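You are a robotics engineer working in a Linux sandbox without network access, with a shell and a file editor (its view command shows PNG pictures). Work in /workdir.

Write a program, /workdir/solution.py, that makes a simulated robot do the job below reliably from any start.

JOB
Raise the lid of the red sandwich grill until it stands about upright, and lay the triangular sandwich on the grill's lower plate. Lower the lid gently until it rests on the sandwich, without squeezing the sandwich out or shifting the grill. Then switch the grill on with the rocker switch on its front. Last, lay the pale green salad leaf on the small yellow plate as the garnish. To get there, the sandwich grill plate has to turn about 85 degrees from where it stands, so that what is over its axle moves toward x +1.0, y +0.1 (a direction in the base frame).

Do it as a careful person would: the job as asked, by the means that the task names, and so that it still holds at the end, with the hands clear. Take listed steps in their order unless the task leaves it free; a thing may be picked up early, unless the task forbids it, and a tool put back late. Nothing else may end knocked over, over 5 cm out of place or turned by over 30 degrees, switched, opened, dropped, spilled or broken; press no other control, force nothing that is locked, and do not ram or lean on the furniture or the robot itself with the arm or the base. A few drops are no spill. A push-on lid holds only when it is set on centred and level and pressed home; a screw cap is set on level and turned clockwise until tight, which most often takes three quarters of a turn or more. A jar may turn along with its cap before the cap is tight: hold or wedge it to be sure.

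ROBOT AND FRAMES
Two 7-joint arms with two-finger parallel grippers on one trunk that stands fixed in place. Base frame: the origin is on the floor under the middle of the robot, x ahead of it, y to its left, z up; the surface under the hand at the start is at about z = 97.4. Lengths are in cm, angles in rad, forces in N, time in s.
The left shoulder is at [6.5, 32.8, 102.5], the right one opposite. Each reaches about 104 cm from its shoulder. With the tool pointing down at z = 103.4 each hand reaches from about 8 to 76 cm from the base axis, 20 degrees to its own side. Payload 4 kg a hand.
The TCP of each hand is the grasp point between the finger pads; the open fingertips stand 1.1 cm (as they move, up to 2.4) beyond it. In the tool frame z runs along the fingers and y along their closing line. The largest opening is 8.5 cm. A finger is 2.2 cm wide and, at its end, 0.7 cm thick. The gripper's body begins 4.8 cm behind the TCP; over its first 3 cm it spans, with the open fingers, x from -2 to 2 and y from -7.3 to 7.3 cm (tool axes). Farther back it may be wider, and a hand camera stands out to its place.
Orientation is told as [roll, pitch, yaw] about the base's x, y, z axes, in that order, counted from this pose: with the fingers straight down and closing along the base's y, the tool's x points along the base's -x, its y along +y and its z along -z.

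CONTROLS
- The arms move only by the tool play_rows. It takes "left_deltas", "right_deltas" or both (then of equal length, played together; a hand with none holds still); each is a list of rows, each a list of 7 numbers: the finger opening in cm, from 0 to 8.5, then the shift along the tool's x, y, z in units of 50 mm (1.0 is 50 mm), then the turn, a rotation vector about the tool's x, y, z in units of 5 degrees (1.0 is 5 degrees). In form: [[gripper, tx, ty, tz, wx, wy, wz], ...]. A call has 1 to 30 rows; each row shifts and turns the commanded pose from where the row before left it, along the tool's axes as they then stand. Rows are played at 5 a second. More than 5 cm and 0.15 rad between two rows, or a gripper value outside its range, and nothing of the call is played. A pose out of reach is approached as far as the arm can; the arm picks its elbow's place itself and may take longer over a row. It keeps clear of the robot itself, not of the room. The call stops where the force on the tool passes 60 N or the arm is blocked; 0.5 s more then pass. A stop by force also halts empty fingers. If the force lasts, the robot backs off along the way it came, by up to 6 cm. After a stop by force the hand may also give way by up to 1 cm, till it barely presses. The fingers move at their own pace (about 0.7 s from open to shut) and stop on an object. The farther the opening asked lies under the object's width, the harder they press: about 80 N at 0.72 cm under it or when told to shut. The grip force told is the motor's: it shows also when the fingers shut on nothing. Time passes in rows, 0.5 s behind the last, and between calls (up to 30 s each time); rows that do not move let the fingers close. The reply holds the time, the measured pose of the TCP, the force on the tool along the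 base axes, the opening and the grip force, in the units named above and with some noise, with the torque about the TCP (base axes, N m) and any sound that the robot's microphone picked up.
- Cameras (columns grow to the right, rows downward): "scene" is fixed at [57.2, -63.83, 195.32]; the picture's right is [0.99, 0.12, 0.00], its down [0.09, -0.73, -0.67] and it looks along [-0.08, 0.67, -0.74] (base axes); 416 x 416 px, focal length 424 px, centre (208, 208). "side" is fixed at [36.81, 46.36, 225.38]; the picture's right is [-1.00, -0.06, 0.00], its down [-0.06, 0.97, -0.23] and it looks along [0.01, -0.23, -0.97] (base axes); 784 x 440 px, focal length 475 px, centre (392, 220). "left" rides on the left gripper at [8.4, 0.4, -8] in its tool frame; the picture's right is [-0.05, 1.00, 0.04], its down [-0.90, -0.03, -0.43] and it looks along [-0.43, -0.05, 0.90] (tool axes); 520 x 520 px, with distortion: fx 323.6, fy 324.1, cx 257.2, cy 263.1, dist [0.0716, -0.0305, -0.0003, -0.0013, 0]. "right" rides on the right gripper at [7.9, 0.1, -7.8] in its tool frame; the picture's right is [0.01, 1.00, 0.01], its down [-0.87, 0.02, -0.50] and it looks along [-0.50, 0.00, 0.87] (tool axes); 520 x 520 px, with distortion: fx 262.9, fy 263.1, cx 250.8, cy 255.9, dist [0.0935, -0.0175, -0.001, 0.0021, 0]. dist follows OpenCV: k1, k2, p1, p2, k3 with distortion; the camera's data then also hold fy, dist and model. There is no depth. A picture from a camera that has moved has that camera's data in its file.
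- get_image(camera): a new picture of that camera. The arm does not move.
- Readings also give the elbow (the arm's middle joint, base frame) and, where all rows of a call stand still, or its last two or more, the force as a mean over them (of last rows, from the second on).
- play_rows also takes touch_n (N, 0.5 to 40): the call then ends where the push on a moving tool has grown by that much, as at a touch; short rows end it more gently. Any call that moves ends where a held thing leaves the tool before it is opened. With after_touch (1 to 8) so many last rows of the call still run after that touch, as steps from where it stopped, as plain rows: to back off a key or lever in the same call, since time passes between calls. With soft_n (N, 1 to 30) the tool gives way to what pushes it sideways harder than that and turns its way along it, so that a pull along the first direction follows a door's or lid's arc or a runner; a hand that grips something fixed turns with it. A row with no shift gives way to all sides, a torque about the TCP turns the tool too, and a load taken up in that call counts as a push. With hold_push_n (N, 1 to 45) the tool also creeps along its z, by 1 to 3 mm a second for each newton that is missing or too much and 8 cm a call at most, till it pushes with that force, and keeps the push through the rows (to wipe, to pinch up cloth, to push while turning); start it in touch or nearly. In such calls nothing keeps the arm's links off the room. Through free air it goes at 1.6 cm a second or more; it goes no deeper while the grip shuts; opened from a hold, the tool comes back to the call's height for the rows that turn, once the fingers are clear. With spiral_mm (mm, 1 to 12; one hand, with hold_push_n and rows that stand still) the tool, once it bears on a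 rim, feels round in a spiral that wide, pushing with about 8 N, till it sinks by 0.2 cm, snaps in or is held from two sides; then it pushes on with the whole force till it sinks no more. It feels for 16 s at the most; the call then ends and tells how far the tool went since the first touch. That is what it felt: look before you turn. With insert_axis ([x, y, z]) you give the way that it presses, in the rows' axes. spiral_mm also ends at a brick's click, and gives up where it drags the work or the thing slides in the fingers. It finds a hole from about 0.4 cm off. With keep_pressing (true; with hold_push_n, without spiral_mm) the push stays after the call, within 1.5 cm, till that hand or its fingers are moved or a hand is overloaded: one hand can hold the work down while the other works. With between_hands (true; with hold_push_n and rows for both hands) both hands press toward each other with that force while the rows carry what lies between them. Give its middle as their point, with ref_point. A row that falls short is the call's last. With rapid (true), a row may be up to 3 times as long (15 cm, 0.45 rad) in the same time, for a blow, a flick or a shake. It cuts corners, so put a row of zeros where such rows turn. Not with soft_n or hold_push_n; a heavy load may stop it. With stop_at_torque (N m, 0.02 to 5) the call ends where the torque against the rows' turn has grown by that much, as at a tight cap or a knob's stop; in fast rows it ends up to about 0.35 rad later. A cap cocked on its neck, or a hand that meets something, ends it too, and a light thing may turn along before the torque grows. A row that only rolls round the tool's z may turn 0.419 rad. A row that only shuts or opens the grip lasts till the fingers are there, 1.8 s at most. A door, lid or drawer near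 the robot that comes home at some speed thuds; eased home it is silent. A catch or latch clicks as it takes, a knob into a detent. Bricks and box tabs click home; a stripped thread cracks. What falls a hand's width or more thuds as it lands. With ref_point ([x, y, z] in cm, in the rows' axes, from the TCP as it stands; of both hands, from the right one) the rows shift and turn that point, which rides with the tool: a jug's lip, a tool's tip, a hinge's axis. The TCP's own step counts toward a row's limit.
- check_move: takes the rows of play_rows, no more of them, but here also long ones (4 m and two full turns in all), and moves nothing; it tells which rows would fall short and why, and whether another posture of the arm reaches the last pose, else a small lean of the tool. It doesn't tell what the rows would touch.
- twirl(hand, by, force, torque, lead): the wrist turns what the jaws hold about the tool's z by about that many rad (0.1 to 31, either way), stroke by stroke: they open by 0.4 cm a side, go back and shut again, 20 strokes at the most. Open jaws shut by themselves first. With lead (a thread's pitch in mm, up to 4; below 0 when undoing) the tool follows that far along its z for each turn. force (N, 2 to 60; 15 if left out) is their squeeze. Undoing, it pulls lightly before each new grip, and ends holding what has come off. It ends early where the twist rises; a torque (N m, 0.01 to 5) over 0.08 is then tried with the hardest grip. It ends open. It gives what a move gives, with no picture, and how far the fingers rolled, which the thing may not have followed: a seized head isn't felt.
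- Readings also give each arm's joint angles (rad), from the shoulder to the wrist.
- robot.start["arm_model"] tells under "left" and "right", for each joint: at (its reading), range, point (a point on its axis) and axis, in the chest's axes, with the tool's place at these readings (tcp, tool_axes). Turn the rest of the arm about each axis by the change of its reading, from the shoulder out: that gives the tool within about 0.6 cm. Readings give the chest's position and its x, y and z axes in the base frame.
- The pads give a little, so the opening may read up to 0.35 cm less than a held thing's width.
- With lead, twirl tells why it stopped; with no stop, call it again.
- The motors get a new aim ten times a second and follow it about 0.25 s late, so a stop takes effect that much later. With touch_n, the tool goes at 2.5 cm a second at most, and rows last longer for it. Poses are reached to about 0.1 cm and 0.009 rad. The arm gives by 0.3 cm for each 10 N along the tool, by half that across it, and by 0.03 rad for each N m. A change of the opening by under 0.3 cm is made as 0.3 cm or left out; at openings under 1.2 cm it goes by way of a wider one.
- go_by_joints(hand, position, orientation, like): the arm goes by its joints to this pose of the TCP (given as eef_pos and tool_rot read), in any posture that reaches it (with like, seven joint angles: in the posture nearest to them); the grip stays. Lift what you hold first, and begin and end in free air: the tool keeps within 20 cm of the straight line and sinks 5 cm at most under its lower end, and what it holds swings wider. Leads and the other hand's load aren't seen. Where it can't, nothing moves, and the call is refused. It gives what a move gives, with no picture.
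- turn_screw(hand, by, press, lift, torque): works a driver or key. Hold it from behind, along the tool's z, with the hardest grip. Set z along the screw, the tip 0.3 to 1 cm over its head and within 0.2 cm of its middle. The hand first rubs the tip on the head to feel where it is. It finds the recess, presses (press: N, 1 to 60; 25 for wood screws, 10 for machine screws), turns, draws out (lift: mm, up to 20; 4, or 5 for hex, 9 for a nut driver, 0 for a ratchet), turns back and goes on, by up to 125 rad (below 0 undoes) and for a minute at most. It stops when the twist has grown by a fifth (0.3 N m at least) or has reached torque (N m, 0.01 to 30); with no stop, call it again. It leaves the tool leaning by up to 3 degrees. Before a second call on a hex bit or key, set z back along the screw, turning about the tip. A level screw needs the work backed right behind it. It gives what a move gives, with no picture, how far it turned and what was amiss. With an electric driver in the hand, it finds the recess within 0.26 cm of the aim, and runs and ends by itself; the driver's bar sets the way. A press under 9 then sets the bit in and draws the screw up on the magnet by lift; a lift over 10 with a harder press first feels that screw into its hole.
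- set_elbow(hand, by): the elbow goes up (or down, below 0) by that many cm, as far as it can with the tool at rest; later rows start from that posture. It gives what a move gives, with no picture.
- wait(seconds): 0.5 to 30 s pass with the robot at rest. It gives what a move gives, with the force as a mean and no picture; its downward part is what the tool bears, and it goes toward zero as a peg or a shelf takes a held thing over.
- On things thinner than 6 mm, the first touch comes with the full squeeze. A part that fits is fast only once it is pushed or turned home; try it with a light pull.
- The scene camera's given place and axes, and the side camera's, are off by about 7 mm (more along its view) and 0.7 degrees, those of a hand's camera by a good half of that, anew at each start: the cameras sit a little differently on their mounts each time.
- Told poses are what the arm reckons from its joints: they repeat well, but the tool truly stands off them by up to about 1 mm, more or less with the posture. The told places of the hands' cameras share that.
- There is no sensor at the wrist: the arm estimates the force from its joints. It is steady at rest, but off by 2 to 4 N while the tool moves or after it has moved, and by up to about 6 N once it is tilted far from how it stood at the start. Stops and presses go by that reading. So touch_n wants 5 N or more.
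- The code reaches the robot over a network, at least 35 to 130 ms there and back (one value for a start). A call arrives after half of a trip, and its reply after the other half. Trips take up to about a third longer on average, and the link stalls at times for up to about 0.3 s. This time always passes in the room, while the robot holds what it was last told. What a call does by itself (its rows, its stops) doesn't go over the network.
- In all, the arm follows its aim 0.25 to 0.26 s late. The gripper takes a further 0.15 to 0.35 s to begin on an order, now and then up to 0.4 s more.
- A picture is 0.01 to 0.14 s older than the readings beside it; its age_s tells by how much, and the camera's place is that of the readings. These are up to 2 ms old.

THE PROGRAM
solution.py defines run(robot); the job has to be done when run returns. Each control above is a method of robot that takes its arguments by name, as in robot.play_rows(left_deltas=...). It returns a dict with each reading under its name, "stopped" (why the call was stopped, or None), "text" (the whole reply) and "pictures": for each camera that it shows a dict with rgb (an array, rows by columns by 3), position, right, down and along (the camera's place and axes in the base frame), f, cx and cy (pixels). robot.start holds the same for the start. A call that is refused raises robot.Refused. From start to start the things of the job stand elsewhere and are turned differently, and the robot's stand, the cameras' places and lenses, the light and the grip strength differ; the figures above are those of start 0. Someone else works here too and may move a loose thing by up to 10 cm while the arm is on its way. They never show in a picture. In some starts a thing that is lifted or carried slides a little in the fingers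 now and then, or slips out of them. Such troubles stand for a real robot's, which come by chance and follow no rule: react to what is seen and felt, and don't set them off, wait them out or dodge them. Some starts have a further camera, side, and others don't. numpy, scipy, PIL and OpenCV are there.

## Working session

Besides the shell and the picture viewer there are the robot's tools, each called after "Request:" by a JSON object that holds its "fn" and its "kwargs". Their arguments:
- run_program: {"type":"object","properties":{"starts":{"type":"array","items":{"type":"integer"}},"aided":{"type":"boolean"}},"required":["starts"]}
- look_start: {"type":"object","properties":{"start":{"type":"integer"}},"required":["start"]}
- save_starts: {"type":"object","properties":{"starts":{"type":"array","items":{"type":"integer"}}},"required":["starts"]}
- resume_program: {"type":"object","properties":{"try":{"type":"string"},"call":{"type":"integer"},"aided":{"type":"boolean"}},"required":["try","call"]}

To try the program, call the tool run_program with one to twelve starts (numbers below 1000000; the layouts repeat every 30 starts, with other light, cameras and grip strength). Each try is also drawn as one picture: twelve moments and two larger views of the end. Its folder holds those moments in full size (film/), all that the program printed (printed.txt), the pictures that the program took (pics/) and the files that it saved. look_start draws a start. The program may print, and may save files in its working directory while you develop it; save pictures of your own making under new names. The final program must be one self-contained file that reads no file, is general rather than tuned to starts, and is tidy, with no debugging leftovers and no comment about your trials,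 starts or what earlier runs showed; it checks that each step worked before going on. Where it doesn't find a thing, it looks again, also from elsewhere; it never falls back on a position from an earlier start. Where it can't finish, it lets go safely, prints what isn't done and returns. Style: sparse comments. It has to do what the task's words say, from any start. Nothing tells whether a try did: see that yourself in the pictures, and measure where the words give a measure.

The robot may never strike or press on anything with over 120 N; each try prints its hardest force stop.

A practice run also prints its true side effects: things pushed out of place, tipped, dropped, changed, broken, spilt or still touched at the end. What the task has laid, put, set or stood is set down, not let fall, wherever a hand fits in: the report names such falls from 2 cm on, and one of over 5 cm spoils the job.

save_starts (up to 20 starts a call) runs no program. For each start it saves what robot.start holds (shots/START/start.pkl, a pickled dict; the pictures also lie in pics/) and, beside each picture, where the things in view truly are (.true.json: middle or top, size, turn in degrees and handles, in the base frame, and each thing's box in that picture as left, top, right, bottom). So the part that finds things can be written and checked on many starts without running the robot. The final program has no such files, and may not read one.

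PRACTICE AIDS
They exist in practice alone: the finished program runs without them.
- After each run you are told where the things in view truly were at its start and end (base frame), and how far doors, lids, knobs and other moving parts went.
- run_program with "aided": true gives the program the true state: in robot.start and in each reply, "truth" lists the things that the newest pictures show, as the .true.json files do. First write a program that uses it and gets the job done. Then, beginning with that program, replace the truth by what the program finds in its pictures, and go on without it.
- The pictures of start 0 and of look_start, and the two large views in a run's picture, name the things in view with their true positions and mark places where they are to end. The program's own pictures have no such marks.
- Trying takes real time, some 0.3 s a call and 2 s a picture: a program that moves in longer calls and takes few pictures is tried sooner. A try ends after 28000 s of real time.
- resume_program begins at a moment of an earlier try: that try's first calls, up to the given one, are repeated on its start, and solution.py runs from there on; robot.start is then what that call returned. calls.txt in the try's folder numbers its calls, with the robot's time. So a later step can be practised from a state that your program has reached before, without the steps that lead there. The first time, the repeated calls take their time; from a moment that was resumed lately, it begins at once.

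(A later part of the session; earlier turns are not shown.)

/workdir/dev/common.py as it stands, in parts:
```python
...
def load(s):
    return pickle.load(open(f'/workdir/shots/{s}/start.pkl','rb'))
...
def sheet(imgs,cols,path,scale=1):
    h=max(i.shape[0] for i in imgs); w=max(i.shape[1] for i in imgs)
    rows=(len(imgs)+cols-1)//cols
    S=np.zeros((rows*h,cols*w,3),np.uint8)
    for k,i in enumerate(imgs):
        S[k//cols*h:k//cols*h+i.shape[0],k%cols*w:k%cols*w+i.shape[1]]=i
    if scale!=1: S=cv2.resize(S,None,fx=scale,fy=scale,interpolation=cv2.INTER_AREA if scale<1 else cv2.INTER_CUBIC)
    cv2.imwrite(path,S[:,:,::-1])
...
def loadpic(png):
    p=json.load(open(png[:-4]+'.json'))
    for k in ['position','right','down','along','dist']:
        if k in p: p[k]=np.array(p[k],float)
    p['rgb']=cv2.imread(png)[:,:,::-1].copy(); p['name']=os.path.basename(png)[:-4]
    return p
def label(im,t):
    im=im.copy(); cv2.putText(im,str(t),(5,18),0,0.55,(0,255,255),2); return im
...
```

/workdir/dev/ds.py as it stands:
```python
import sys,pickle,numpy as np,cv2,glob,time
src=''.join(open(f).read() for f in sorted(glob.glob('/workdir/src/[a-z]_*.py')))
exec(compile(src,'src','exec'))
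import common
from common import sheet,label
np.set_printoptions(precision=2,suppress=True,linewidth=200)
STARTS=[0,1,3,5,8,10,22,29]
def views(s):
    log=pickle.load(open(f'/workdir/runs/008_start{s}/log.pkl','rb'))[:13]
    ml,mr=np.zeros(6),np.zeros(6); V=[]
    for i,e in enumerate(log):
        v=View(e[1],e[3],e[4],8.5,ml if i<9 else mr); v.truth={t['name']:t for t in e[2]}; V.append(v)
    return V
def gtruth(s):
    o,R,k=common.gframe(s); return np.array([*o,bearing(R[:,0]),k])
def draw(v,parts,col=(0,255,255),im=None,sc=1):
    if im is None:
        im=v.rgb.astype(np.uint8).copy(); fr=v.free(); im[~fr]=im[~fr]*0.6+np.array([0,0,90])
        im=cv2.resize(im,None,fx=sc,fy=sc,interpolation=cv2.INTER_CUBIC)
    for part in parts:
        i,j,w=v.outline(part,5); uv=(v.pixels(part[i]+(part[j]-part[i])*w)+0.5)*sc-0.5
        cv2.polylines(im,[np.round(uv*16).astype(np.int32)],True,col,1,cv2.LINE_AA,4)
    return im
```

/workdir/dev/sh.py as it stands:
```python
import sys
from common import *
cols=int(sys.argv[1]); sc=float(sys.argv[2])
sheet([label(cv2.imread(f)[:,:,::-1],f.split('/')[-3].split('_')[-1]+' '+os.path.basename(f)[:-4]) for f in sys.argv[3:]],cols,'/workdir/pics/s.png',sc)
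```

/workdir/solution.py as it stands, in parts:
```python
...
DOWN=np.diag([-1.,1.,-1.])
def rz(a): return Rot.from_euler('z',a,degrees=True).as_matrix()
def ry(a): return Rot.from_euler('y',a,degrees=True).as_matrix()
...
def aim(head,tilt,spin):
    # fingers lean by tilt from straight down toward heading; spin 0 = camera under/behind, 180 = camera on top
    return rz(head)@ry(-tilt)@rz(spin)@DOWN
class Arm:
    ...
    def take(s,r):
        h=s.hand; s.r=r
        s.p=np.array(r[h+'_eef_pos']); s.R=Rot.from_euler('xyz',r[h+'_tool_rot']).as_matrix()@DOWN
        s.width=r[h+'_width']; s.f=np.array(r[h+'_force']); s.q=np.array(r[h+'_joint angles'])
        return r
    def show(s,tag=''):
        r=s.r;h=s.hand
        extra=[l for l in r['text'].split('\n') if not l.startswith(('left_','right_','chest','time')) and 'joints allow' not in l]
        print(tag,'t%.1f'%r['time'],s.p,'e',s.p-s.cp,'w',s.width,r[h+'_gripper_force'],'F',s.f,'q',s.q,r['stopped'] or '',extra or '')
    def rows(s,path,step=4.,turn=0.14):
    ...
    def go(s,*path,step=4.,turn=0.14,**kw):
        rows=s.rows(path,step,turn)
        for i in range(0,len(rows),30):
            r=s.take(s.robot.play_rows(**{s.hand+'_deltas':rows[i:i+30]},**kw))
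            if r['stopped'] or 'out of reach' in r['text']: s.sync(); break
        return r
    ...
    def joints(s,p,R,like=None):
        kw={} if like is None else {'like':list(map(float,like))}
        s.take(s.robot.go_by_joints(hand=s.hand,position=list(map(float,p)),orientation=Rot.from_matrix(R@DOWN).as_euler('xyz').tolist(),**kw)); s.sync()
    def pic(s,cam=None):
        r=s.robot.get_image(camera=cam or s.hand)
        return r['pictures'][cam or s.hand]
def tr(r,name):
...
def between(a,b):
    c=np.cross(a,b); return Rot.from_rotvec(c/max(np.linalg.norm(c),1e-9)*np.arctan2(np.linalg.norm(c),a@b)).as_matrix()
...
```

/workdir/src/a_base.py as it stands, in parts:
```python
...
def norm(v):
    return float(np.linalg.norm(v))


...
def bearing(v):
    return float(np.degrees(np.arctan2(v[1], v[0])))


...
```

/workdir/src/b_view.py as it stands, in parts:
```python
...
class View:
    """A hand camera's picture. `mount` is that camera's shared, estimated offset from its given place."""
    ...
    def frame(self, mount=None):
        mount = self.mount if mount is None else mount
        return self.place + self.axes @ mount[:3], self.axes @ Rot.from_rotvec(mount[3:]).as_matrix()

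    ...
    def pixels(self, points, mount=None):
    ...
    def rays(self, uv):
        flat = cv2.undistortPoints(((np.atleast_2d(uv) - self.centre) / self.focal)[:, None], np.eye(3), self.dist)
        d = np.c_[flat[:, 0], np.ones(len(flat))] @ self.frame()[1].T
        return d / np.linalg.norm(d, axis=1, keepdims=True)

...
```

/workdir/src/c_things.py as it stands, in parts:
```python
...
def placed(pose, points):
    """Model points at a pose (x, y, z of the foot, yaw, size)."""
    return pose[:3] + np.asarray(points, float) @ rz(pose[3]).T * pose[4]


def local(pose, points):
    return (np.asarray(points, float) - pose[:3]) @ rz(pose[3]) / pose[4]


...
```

```bash
cd /workdir/src; cat > e_arm.py <<'E'
# ---------------------------------------------------------------- the arms

UPPER_ARM, FOREARM, HAND_LENGTH = 42.1, 31.4, 31.0
EASY_POSTURE = [0.0, 0.0, 0.0, 1.6, 0.0, 1.2, 0.0]


class Arm:
    """One arm. A pose is (position, tool axes); `goal` is the commanded pose, from which rows count."""

    def __init__(self, robot, hand):
        self.robot, self.hand = robot, hand
        self.side = 1 if hand == 'left' else -1
        self.shoulder = np.array([6.5, 32.8 * self.side, 102.5])
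        self.opening = OPEN
        self.mount = np.zeros(6)
        self.read(robot.start)
        self.goal = self.p, self.R
        picture = robot.start['pictures'][hand]
        self.eye = (np.array(picture['position']) - self.p) @ self.R
        self.gaze = np.array(picture['along']) @ self.R

    def read(self, reply):
        self.text, self.stopped = reply['text'], reply['stopped']
        self.p = np.array(reply[self.hand + '_eef_pos'])
        self.R = Rot.from_euler('xyz', reply[self.hand + '_tool_rot']).as_matrix() @ DOWN
        self.force = np.array(reply[self.hand + '_force'])
        self.width = reply[self.hand + '_width']
        self.squeeze = reply[self.hand + '_gripper_force']
        self.joints = np.array(reply[self.hand + '_joint angles'])

    def twist(self, p, R):
        """The tool's turn about its own axis, counted so that it never wraps inside the wrist's range."""
        heading = bearing(p - self.shoulder)
        return heading + (bearing((between(R[:, 2], -UP) @ R @ DOWN)[:, 0]) - heading) % 360

    def strain(self, p, R):
        """0 for an easy pose; about 1 where the arm comes to one of its limits."""
        wrist = p - HAND_LENGTH * R[:, 2] - self.shoulder
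        reach = norm(wrist)
        lift = np.arccos(np.clip((UPPER_ARM ** 2 + reach ** 2 - FOREARM ** 2) / (2 * UPPER_ARM * reach), -1, 1))
        elbow = rz(bearing(wrist)) @ ry(-np.degrees(np.arcsin(wrist[2] / reach) + lift))[:, 0] * UPPER_ARM
        bend = np.degrees(np.arccos(np.clip((wrist - elbow) @ R[:, 2] / FOREARM, -1, 1)))
        roll = abs(self.twist(p, R) - bearing(p - self.shoulder) - 180)
        return max(0, (reach - 67) / 4, (33 - reach) / 5, (bend - 100) / 15, (roll - 110) / 35)

    def line(self, start, end, step=4.0, turn=7.5):
        """Poses from after `start` up to `end`, at most `step` cm and `turn` degrees apart."""
        (p0, R0), (p1, R1) = start, end
        swing = Rot.from_matrix(between(R0[:, 2], R1[:, 2])).as_rotvec()
        t0, t1 = self.twist(p0, R0), self.twist(p1, R1)
        count = int(max(norm(p1 - p0) / step, (abs(t1 - t0) + 1.2 * np.degrees(norm(swing))) / turn)) + 1
        return [(p0 + (p1 - p0) * s, between(-UP, Rot.from_rotvec(swing * s).apply(R0[:, 2])) @ rz(t0 + (t1 - t0) * s) @ DOWN)
                for s in np.arange(1, count + 1) / count]

    def path(self, stops, **pace):
        return [pose for a, b in zip([self.goal, *stops], stops) for pose in self.line(a, b, **pace)]

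    def rows(self, poses, openings=None):
        openings = [self.opening] * len(poses) if openings is None else openings
        return [[float(opening), *((p1 - p0) @ R0 / 5).tolist(), *(Rot.from_matrix(R0.T @ R1).as_rotvec(degrees=True) / 5).tolist()]
                for (p0, R0), (p1, R1), opening in zip([self.goal, *poses], poses, openings)]

    def play(self, poses, openings=None, **options):
        """Plays one row a pose; tells whether the last one was reached."""
        rows = self.rows(poses, openings)
        self.opening = rows[-1][0]
        for i in range(0, len(rows), 30):
            self.read(self.robot.play_rows(**{self.hand + '_deltas': rows[i:i + 30]}, **options))
            if self.stopped or 'out of reach' in self.text or norm(self.p - poses[:i + 30][-1][0]) > 2:
                self.goal = self.p, self.R
                return False
        self.goal = poses[-1]
        return True

    def go(self, *stops, step=4.0, turn=7.5, **options):
        return self.play(self.path(stops, step=step, turn=turn), **options)

    def settle(self, pose):
        """In free air: takes out what is left between the measured pose and this one."""
        self.goal = self.p, self.R
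        return self.go(pose, step=2)

    def grip(self, opening):
        for _ in range(3):
            if self.play([self.goal], [opening]):
                return

    def swing_to(self, pose):
        p, R = pose
        try:
            self.read(self.robot.go_by_joints(hand=self.hand, position=p.tolist(), like=EASY_POSTURE,
                                              orientation=Rot.from_matrix(R @ DOWN).as_euler('xyz').tolist()))
        except self.robot.Refused:
            return False
        self.goal = self.p, self.R
        return norm(self.p - p) < 2

    def viewpoint(self, eye, target, twist):
        """The tool pose that has the camera at `eye`, looking at `target`."""
        R = rz(twist) @ DOWN
        R = between(R @ self.gaze, np.subtract(target, eye)) @ R
        return np.array(eye, float) - R @ self.eye, R

    def view(self):
        reply = self.robot.get_image(camera=self.hand)
        return View(reply['pictures'][self.hand], self.p, self.R, self.width, self.mount)


E
cd ..; cat > dev/x_sw.py <<'E'
np.set_printoptions(precision=2,suppress=True,linewidth=200)
def tr(r,name):
    for t in r['truth']:
        if t['name']==name: return t
def extra(A): return [l for l in A.text.split('\n') if not l.startswith(('left_','right_','chest','time')) and 'joints allow' not in l]
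def run(robot):
    L=Arm(robot,'left')
    r=robot.get_image(camera='right'); print(list(r.keys())); robot.start['pictures']['right']=r['pictures']['right']
    Q=Arm(robot,'right')
    g=np.array([72.4,21.27,97.4,5.18,1.0])
    L.go((np.array([38,38,122.]),aim(0,20,170)))
    Q.go((Q.p+8*UP,Q.R)) if 0 else Q.play([(Q.p+4*UP,Q.R),(Q.p+8*UP,Q.R)])
    Q.swing_to((np.array([40,-25,122.]),aim(10,25,180)))
    side=Q.viewpoint(placed(g,[-22,-27,14]),placed(g,ROCKER),130)
    Q.go(side); print('side',Q.p,Q.joints,extra(Q)); Q.view()
    Q.grip(0)
    R=aim(g[3]+30,48,135); X=rz(g[3])[:,0]
    c=box([-1.1,-.7,2.4],[1.1,.7,2.4])@R.T; lead=c[(c@X).argmax()]; print((c-lead)@rz(g[3]))
    p=placed(g,ROCKER+[-.45,0,-.75])-lead
    r=robot.check_move(right_deltas=Q.rows([(p,R),(p+60*X,R),(p,aim(0,0,40)),(p,aim(0,0,-30))])); print(list(r.keys()),r['text'])
    r=robot.check_move(right_deltas=Q.rows([(p,R)])); print(r['text'])
    Q.go((p-8*X+3*UP,R),(p-1*X,R)); Q.settle((p-X,R)); Q.view(); print(Q.joints,Q.force)
    for d in np.arange(-0.3,0.95,0.12):
        Q.go((p+d*X,R)); r=robot.get_image(camera='right')
        print(round(d,2),(Q.p-p)@rz(g[3]),Q.force,tr(r,'sandwich grill switch')['now'],tr(r,'sandwich grill')['centre'],extra(Q))
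        if Q.force@X<-22: break
    Q.go((p-X,R)); Q.view(); Q.go((p-8*X+3*UP,R)); Q.grip(8.5); Q.go(side); Q.view()
E
cat src/[a-e]_*.py dev/x_sw.py > solution.py
```

```text
(no output)
```

Request:
{"fn": "resume_program", "kwargs": {"try": "006_start0", "call": 60, "aided": true}}

```text
start 0: the program ran to its end; ended at 133 s after 40 calls; force stops 0; side effects: none; picture: runs/009_start0/film.png
truly, at the start (base frame, cm): sandwich grill plate middle [69.9, 21.1, 107.4], turned to -0.0 degrees (shut 0.0, open 100.0); sandwich middle [37.3, 52.9, 99.8], turned 25.0 degrees; sandwich grill switch middle [58.9, 8.3, 100.4], turned to -7.0 degrees (shut -7.0, open 7.0); endive leaf middle [43.3, 7.8, 98.2], turned -133.0 degrees; used plate middle [47.8, -14.9, 98.5], turned -123.0 degrees; rice cup middle [50.2, -32.4, 102.0], turned -136.0 degrees; toaster oven temperature dial middle [56.3, 54.0, 118.0], turned to 0.0 degrees (shut 0.0, open 270.0); toaster oven timer dial middle [56.3, 54.0, 107.4], turned to 0.0 degrees (shut 0.0, open 270.0); rice cooker heat dial middle [61.8, -20.4, 103.0], turned to 210.0 degrees (shut 210.0, open 0.0); can cupboard drawer middle [52.8, 37.2, 82.0], slid to 0.0 (shut 0.0, open 43.6); popping corn cup middle [68.8, -43.3, 102.0], turned -52.0 degrees; sandwich grill middle [72.4, 21.3, 101.0], turned -85.0 degrees; rice cooker lid middle [75.7, -19.2, 120.4], turned -85.0 degrees; rice cooker middle [75.7, -19.2, 107.6], turned -85.0 degrees
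truly, at the end (base frame, cm): sandwich grill plate middle [70.9, 21.1, 110.5], turned to 12.4 degrees (shut 0.0, open 100.0); sandwich middle [68.4, 19.9, 105.8]; second sandwich grill plate top [70.7, 21.1, 103.7], turned -85.0 degrees; sandwich grill switch middle [59.0, 8.2, 100.4], turned to 7.0 degrees (shut -7.0, open 7.0); endive leaf middle [43.3, 7.8, 98.2], turned -133.0 degrees; used plate middle [47.8, -14.9, 98.5], turned -123.0 degrees; toaster oven temperature dial middle [56.3, 54.0, 118.0], turned to 0.0 degrees (shut 0.0, open 270.0); rice cooker heat dial middle [61.8, -20.4, 103.0], turned to 210.0 degrees (shut 210.0, open 0.0); sandwich grill middle [72.5, 21.3, 101.0], turned -85.0 degrees; toaster oven timer dial middle [56.3, 54.0, 107.4], turned to 0.0 degrees (shut 0.0, open 270.0); rice cooker middle [75.7, -19.2, 107.6], turned -85.0 degrees; rice cooker lid middle [75.7, -19.2, 120.4], turned -85.0 degrees; rice cup middle [50.2, -32.4, 102.0], turned -136.0 degrees; sandwich grill cord middle [94.4, 11.8, 101.8]; can cupboard drawer middle [52.8, 37.2, 82.0], slid to 0.0 (shut 0.0, open 43.6); toaster oven door middle [55.7, 77.6, 112.8], turned to -0.0 degrees (shut 0.0, open 88.0)
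truly, parts that move: sandwich grill plate turns from 0 (shut) to 100 (open) degrees: -0 at the start, -0 to 100 on the way, 12.4 at the end; sandwich grill switch turns from -7 (shut) to 7 (open) degrees: -7 at the start, -7 to 7 on the way, 7 at the end; toaster oven temperature dial turns from 0 (shut) to 270 (open) degrees: 0 at the start, 0 to 0 on the way, 0 at the end; toaster oven timer dial turns from 0 (shut) to 270 (open) degrees: 0 at the start, 0 to 0 on the way, 0 at the end; rice cooker heat dial turns from 210 (shut) to 0 (open) degrees: 210 at the start, 210 to 210 on the way, 210 at the end; can cupboard drawer slides from 0 (shut) to 436 (open) mm: 0 at the start, 0 to 0 on the way, 0 at the end; toaster oven door turns from 0 (shut) to 88 (open) degrees: -0 at the start, -0 to -0 on the way, -0 at the end
['stopped', 'text', 'taken', 'truth', 'pictures']
side [ 54.55   2.62 107.3 ] [ 0.43  0.28 -0.27  1.71  0.26  0.45 -2.16] []
[[-1.68  0.83 -1.16]
 [-1.68  0.83 -1.16]
 [-1.76 -0.36 -1.89]
 [-1.76 -0.36 -1.89]
 [ 0.    0.    0.  ]
 [ 0.    0.    0.  ]
 [-0.08 -1.19 -0.74]
 [-0.08 -1.19 -0.74]]
['stopped', 'text', 'right hand would fall short', 'truth', 'pictures'] right hand would fall short: row 2, 3, 4 (row 2: joint 4 at its end (1 is at the shoulder); short by 26.5 cm and 0.0 rad; another posture of the arm reaches the last pose)
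every row is in reach
[ 0.72  0.4   0.01  1.87  1.1   0.08 -1.96] [ 3.5 -2.3 -1. ]
-0.3 [-0.31  0.01  0.04] [ 2.3 -2.1 -0.1] -7.0 [72.4, 21.3, 101.0] []
-0.18 [-0.23 -0.01  0.03] [ 3.5 -0.8 -0.1] -7.0 [72.4, 21.3, 101.0] []
-0.06 [-0.11 -0.    0.02] [ 2.6  0.  -0.2] -7.0 [72.4, 21.3, 101.0] []
0.06 [0.01 0.01 0.05] [ 2.2 -0.1 -0.9] -6.7 [72.4, 21.3, 101.0] []
0.18 [ 0.19 -0.02  0.02] [ 0.7  0.8 -1.1] 7.0 [72.4, 21.3, 101.0] ['heard: click']
0.3 [ 0.2  -0.02  0.02] [-0.7 -0.1 -0.7] 7.0 [72.4, 21.3, 101.0] []
0.42 [ 0.21 -0.02  0.02] [-2.7 -1.4 -0.4] 7.0 [72.4, 21.3, 101.0] []
0.54 [ 0.21 -0.02  0.02] [-4.6 -2.4 -0.2] 7.0 [72.4, 21.3, 101.0] []
0.66 [ 0.22 -0.02  0.03] [-6.7 -3.   0.1] 7.0 [72.4, 21.3, 101.0] []
0.78 [ 0.22 -0.02  0.01] [-9.  -5.2  1.1] 7.0 [72.4, 21.3, 101.0] []
0.9 [ 0.32 -0.01  0.02] [-9.2 -5.3  0.1] 7.0 [72.5, 21.3, 101.0] []
```

```bash
cd /workdir/dev; F=$(ls ../runs/009_start0/pics/*right.png); set -- $F; python3 sh.py 3 1.1 $3 $4 ${@: -1}
```

```text
(no output)
```

View /workdir/pics/s.png

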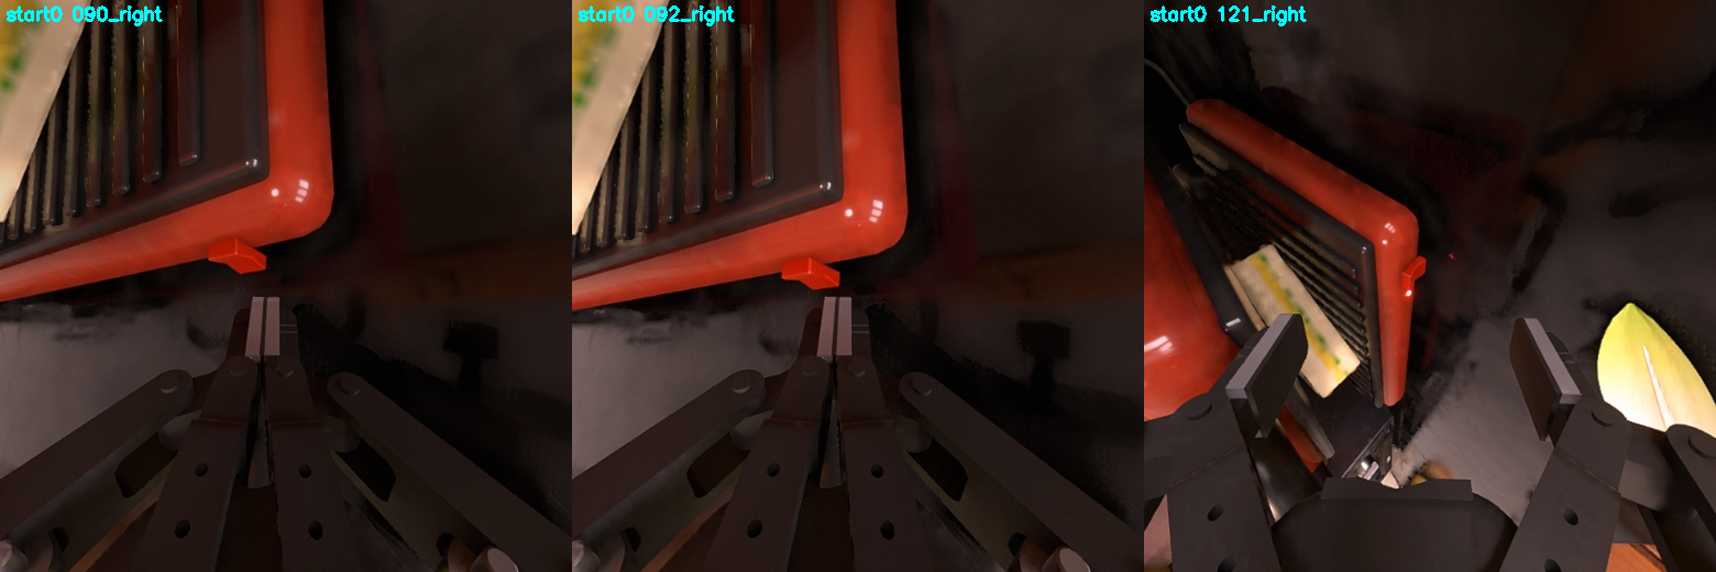

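```bash
cd /workdir/dev; cat > w2.py <<'E'
from ds import *
S,M=pickle.load(open('shape.pkl','rb'))
g=np.r_[gtruth(0),0]; ims=[]
F=sorted(glob.glob('../runs/009_start0/pics/*right.png'))
for f in [F[1],F[-1],F[2],F[-2]]:
    p=common.loadpic(f); v=View(p,np.zeros(3),np.eye(3),8.5,M[1])
    c=placed(g,ROCKER); uv=v.pixels(c)[0]
    im=cv2.resize(v.rgb.astype(np.uint8),None,fx=4,fy=4,interpolation=cv2.INTER_CUBIC)
    ims.append(label(cv2.getRectSubPix(im,(450,450),tuple(uv*4)),p['name']))
    if f==F[-1]:
        d=v.rays(np.array([(1408-1144)/1.1,292.5/1.1]))[0]; o=local(g,v.frame()[0]); d=d@rz(g[3]); print(o+d*(-14.05-o[0])/d[0],o+d*(-14.3-o[0])/d[0])
sheet(ims,4,'../pics/s.png')
E
python3 w2.py
```

```text
[-14.05  -9.27   3.02] [-14.3   -9.79   3.35]
```

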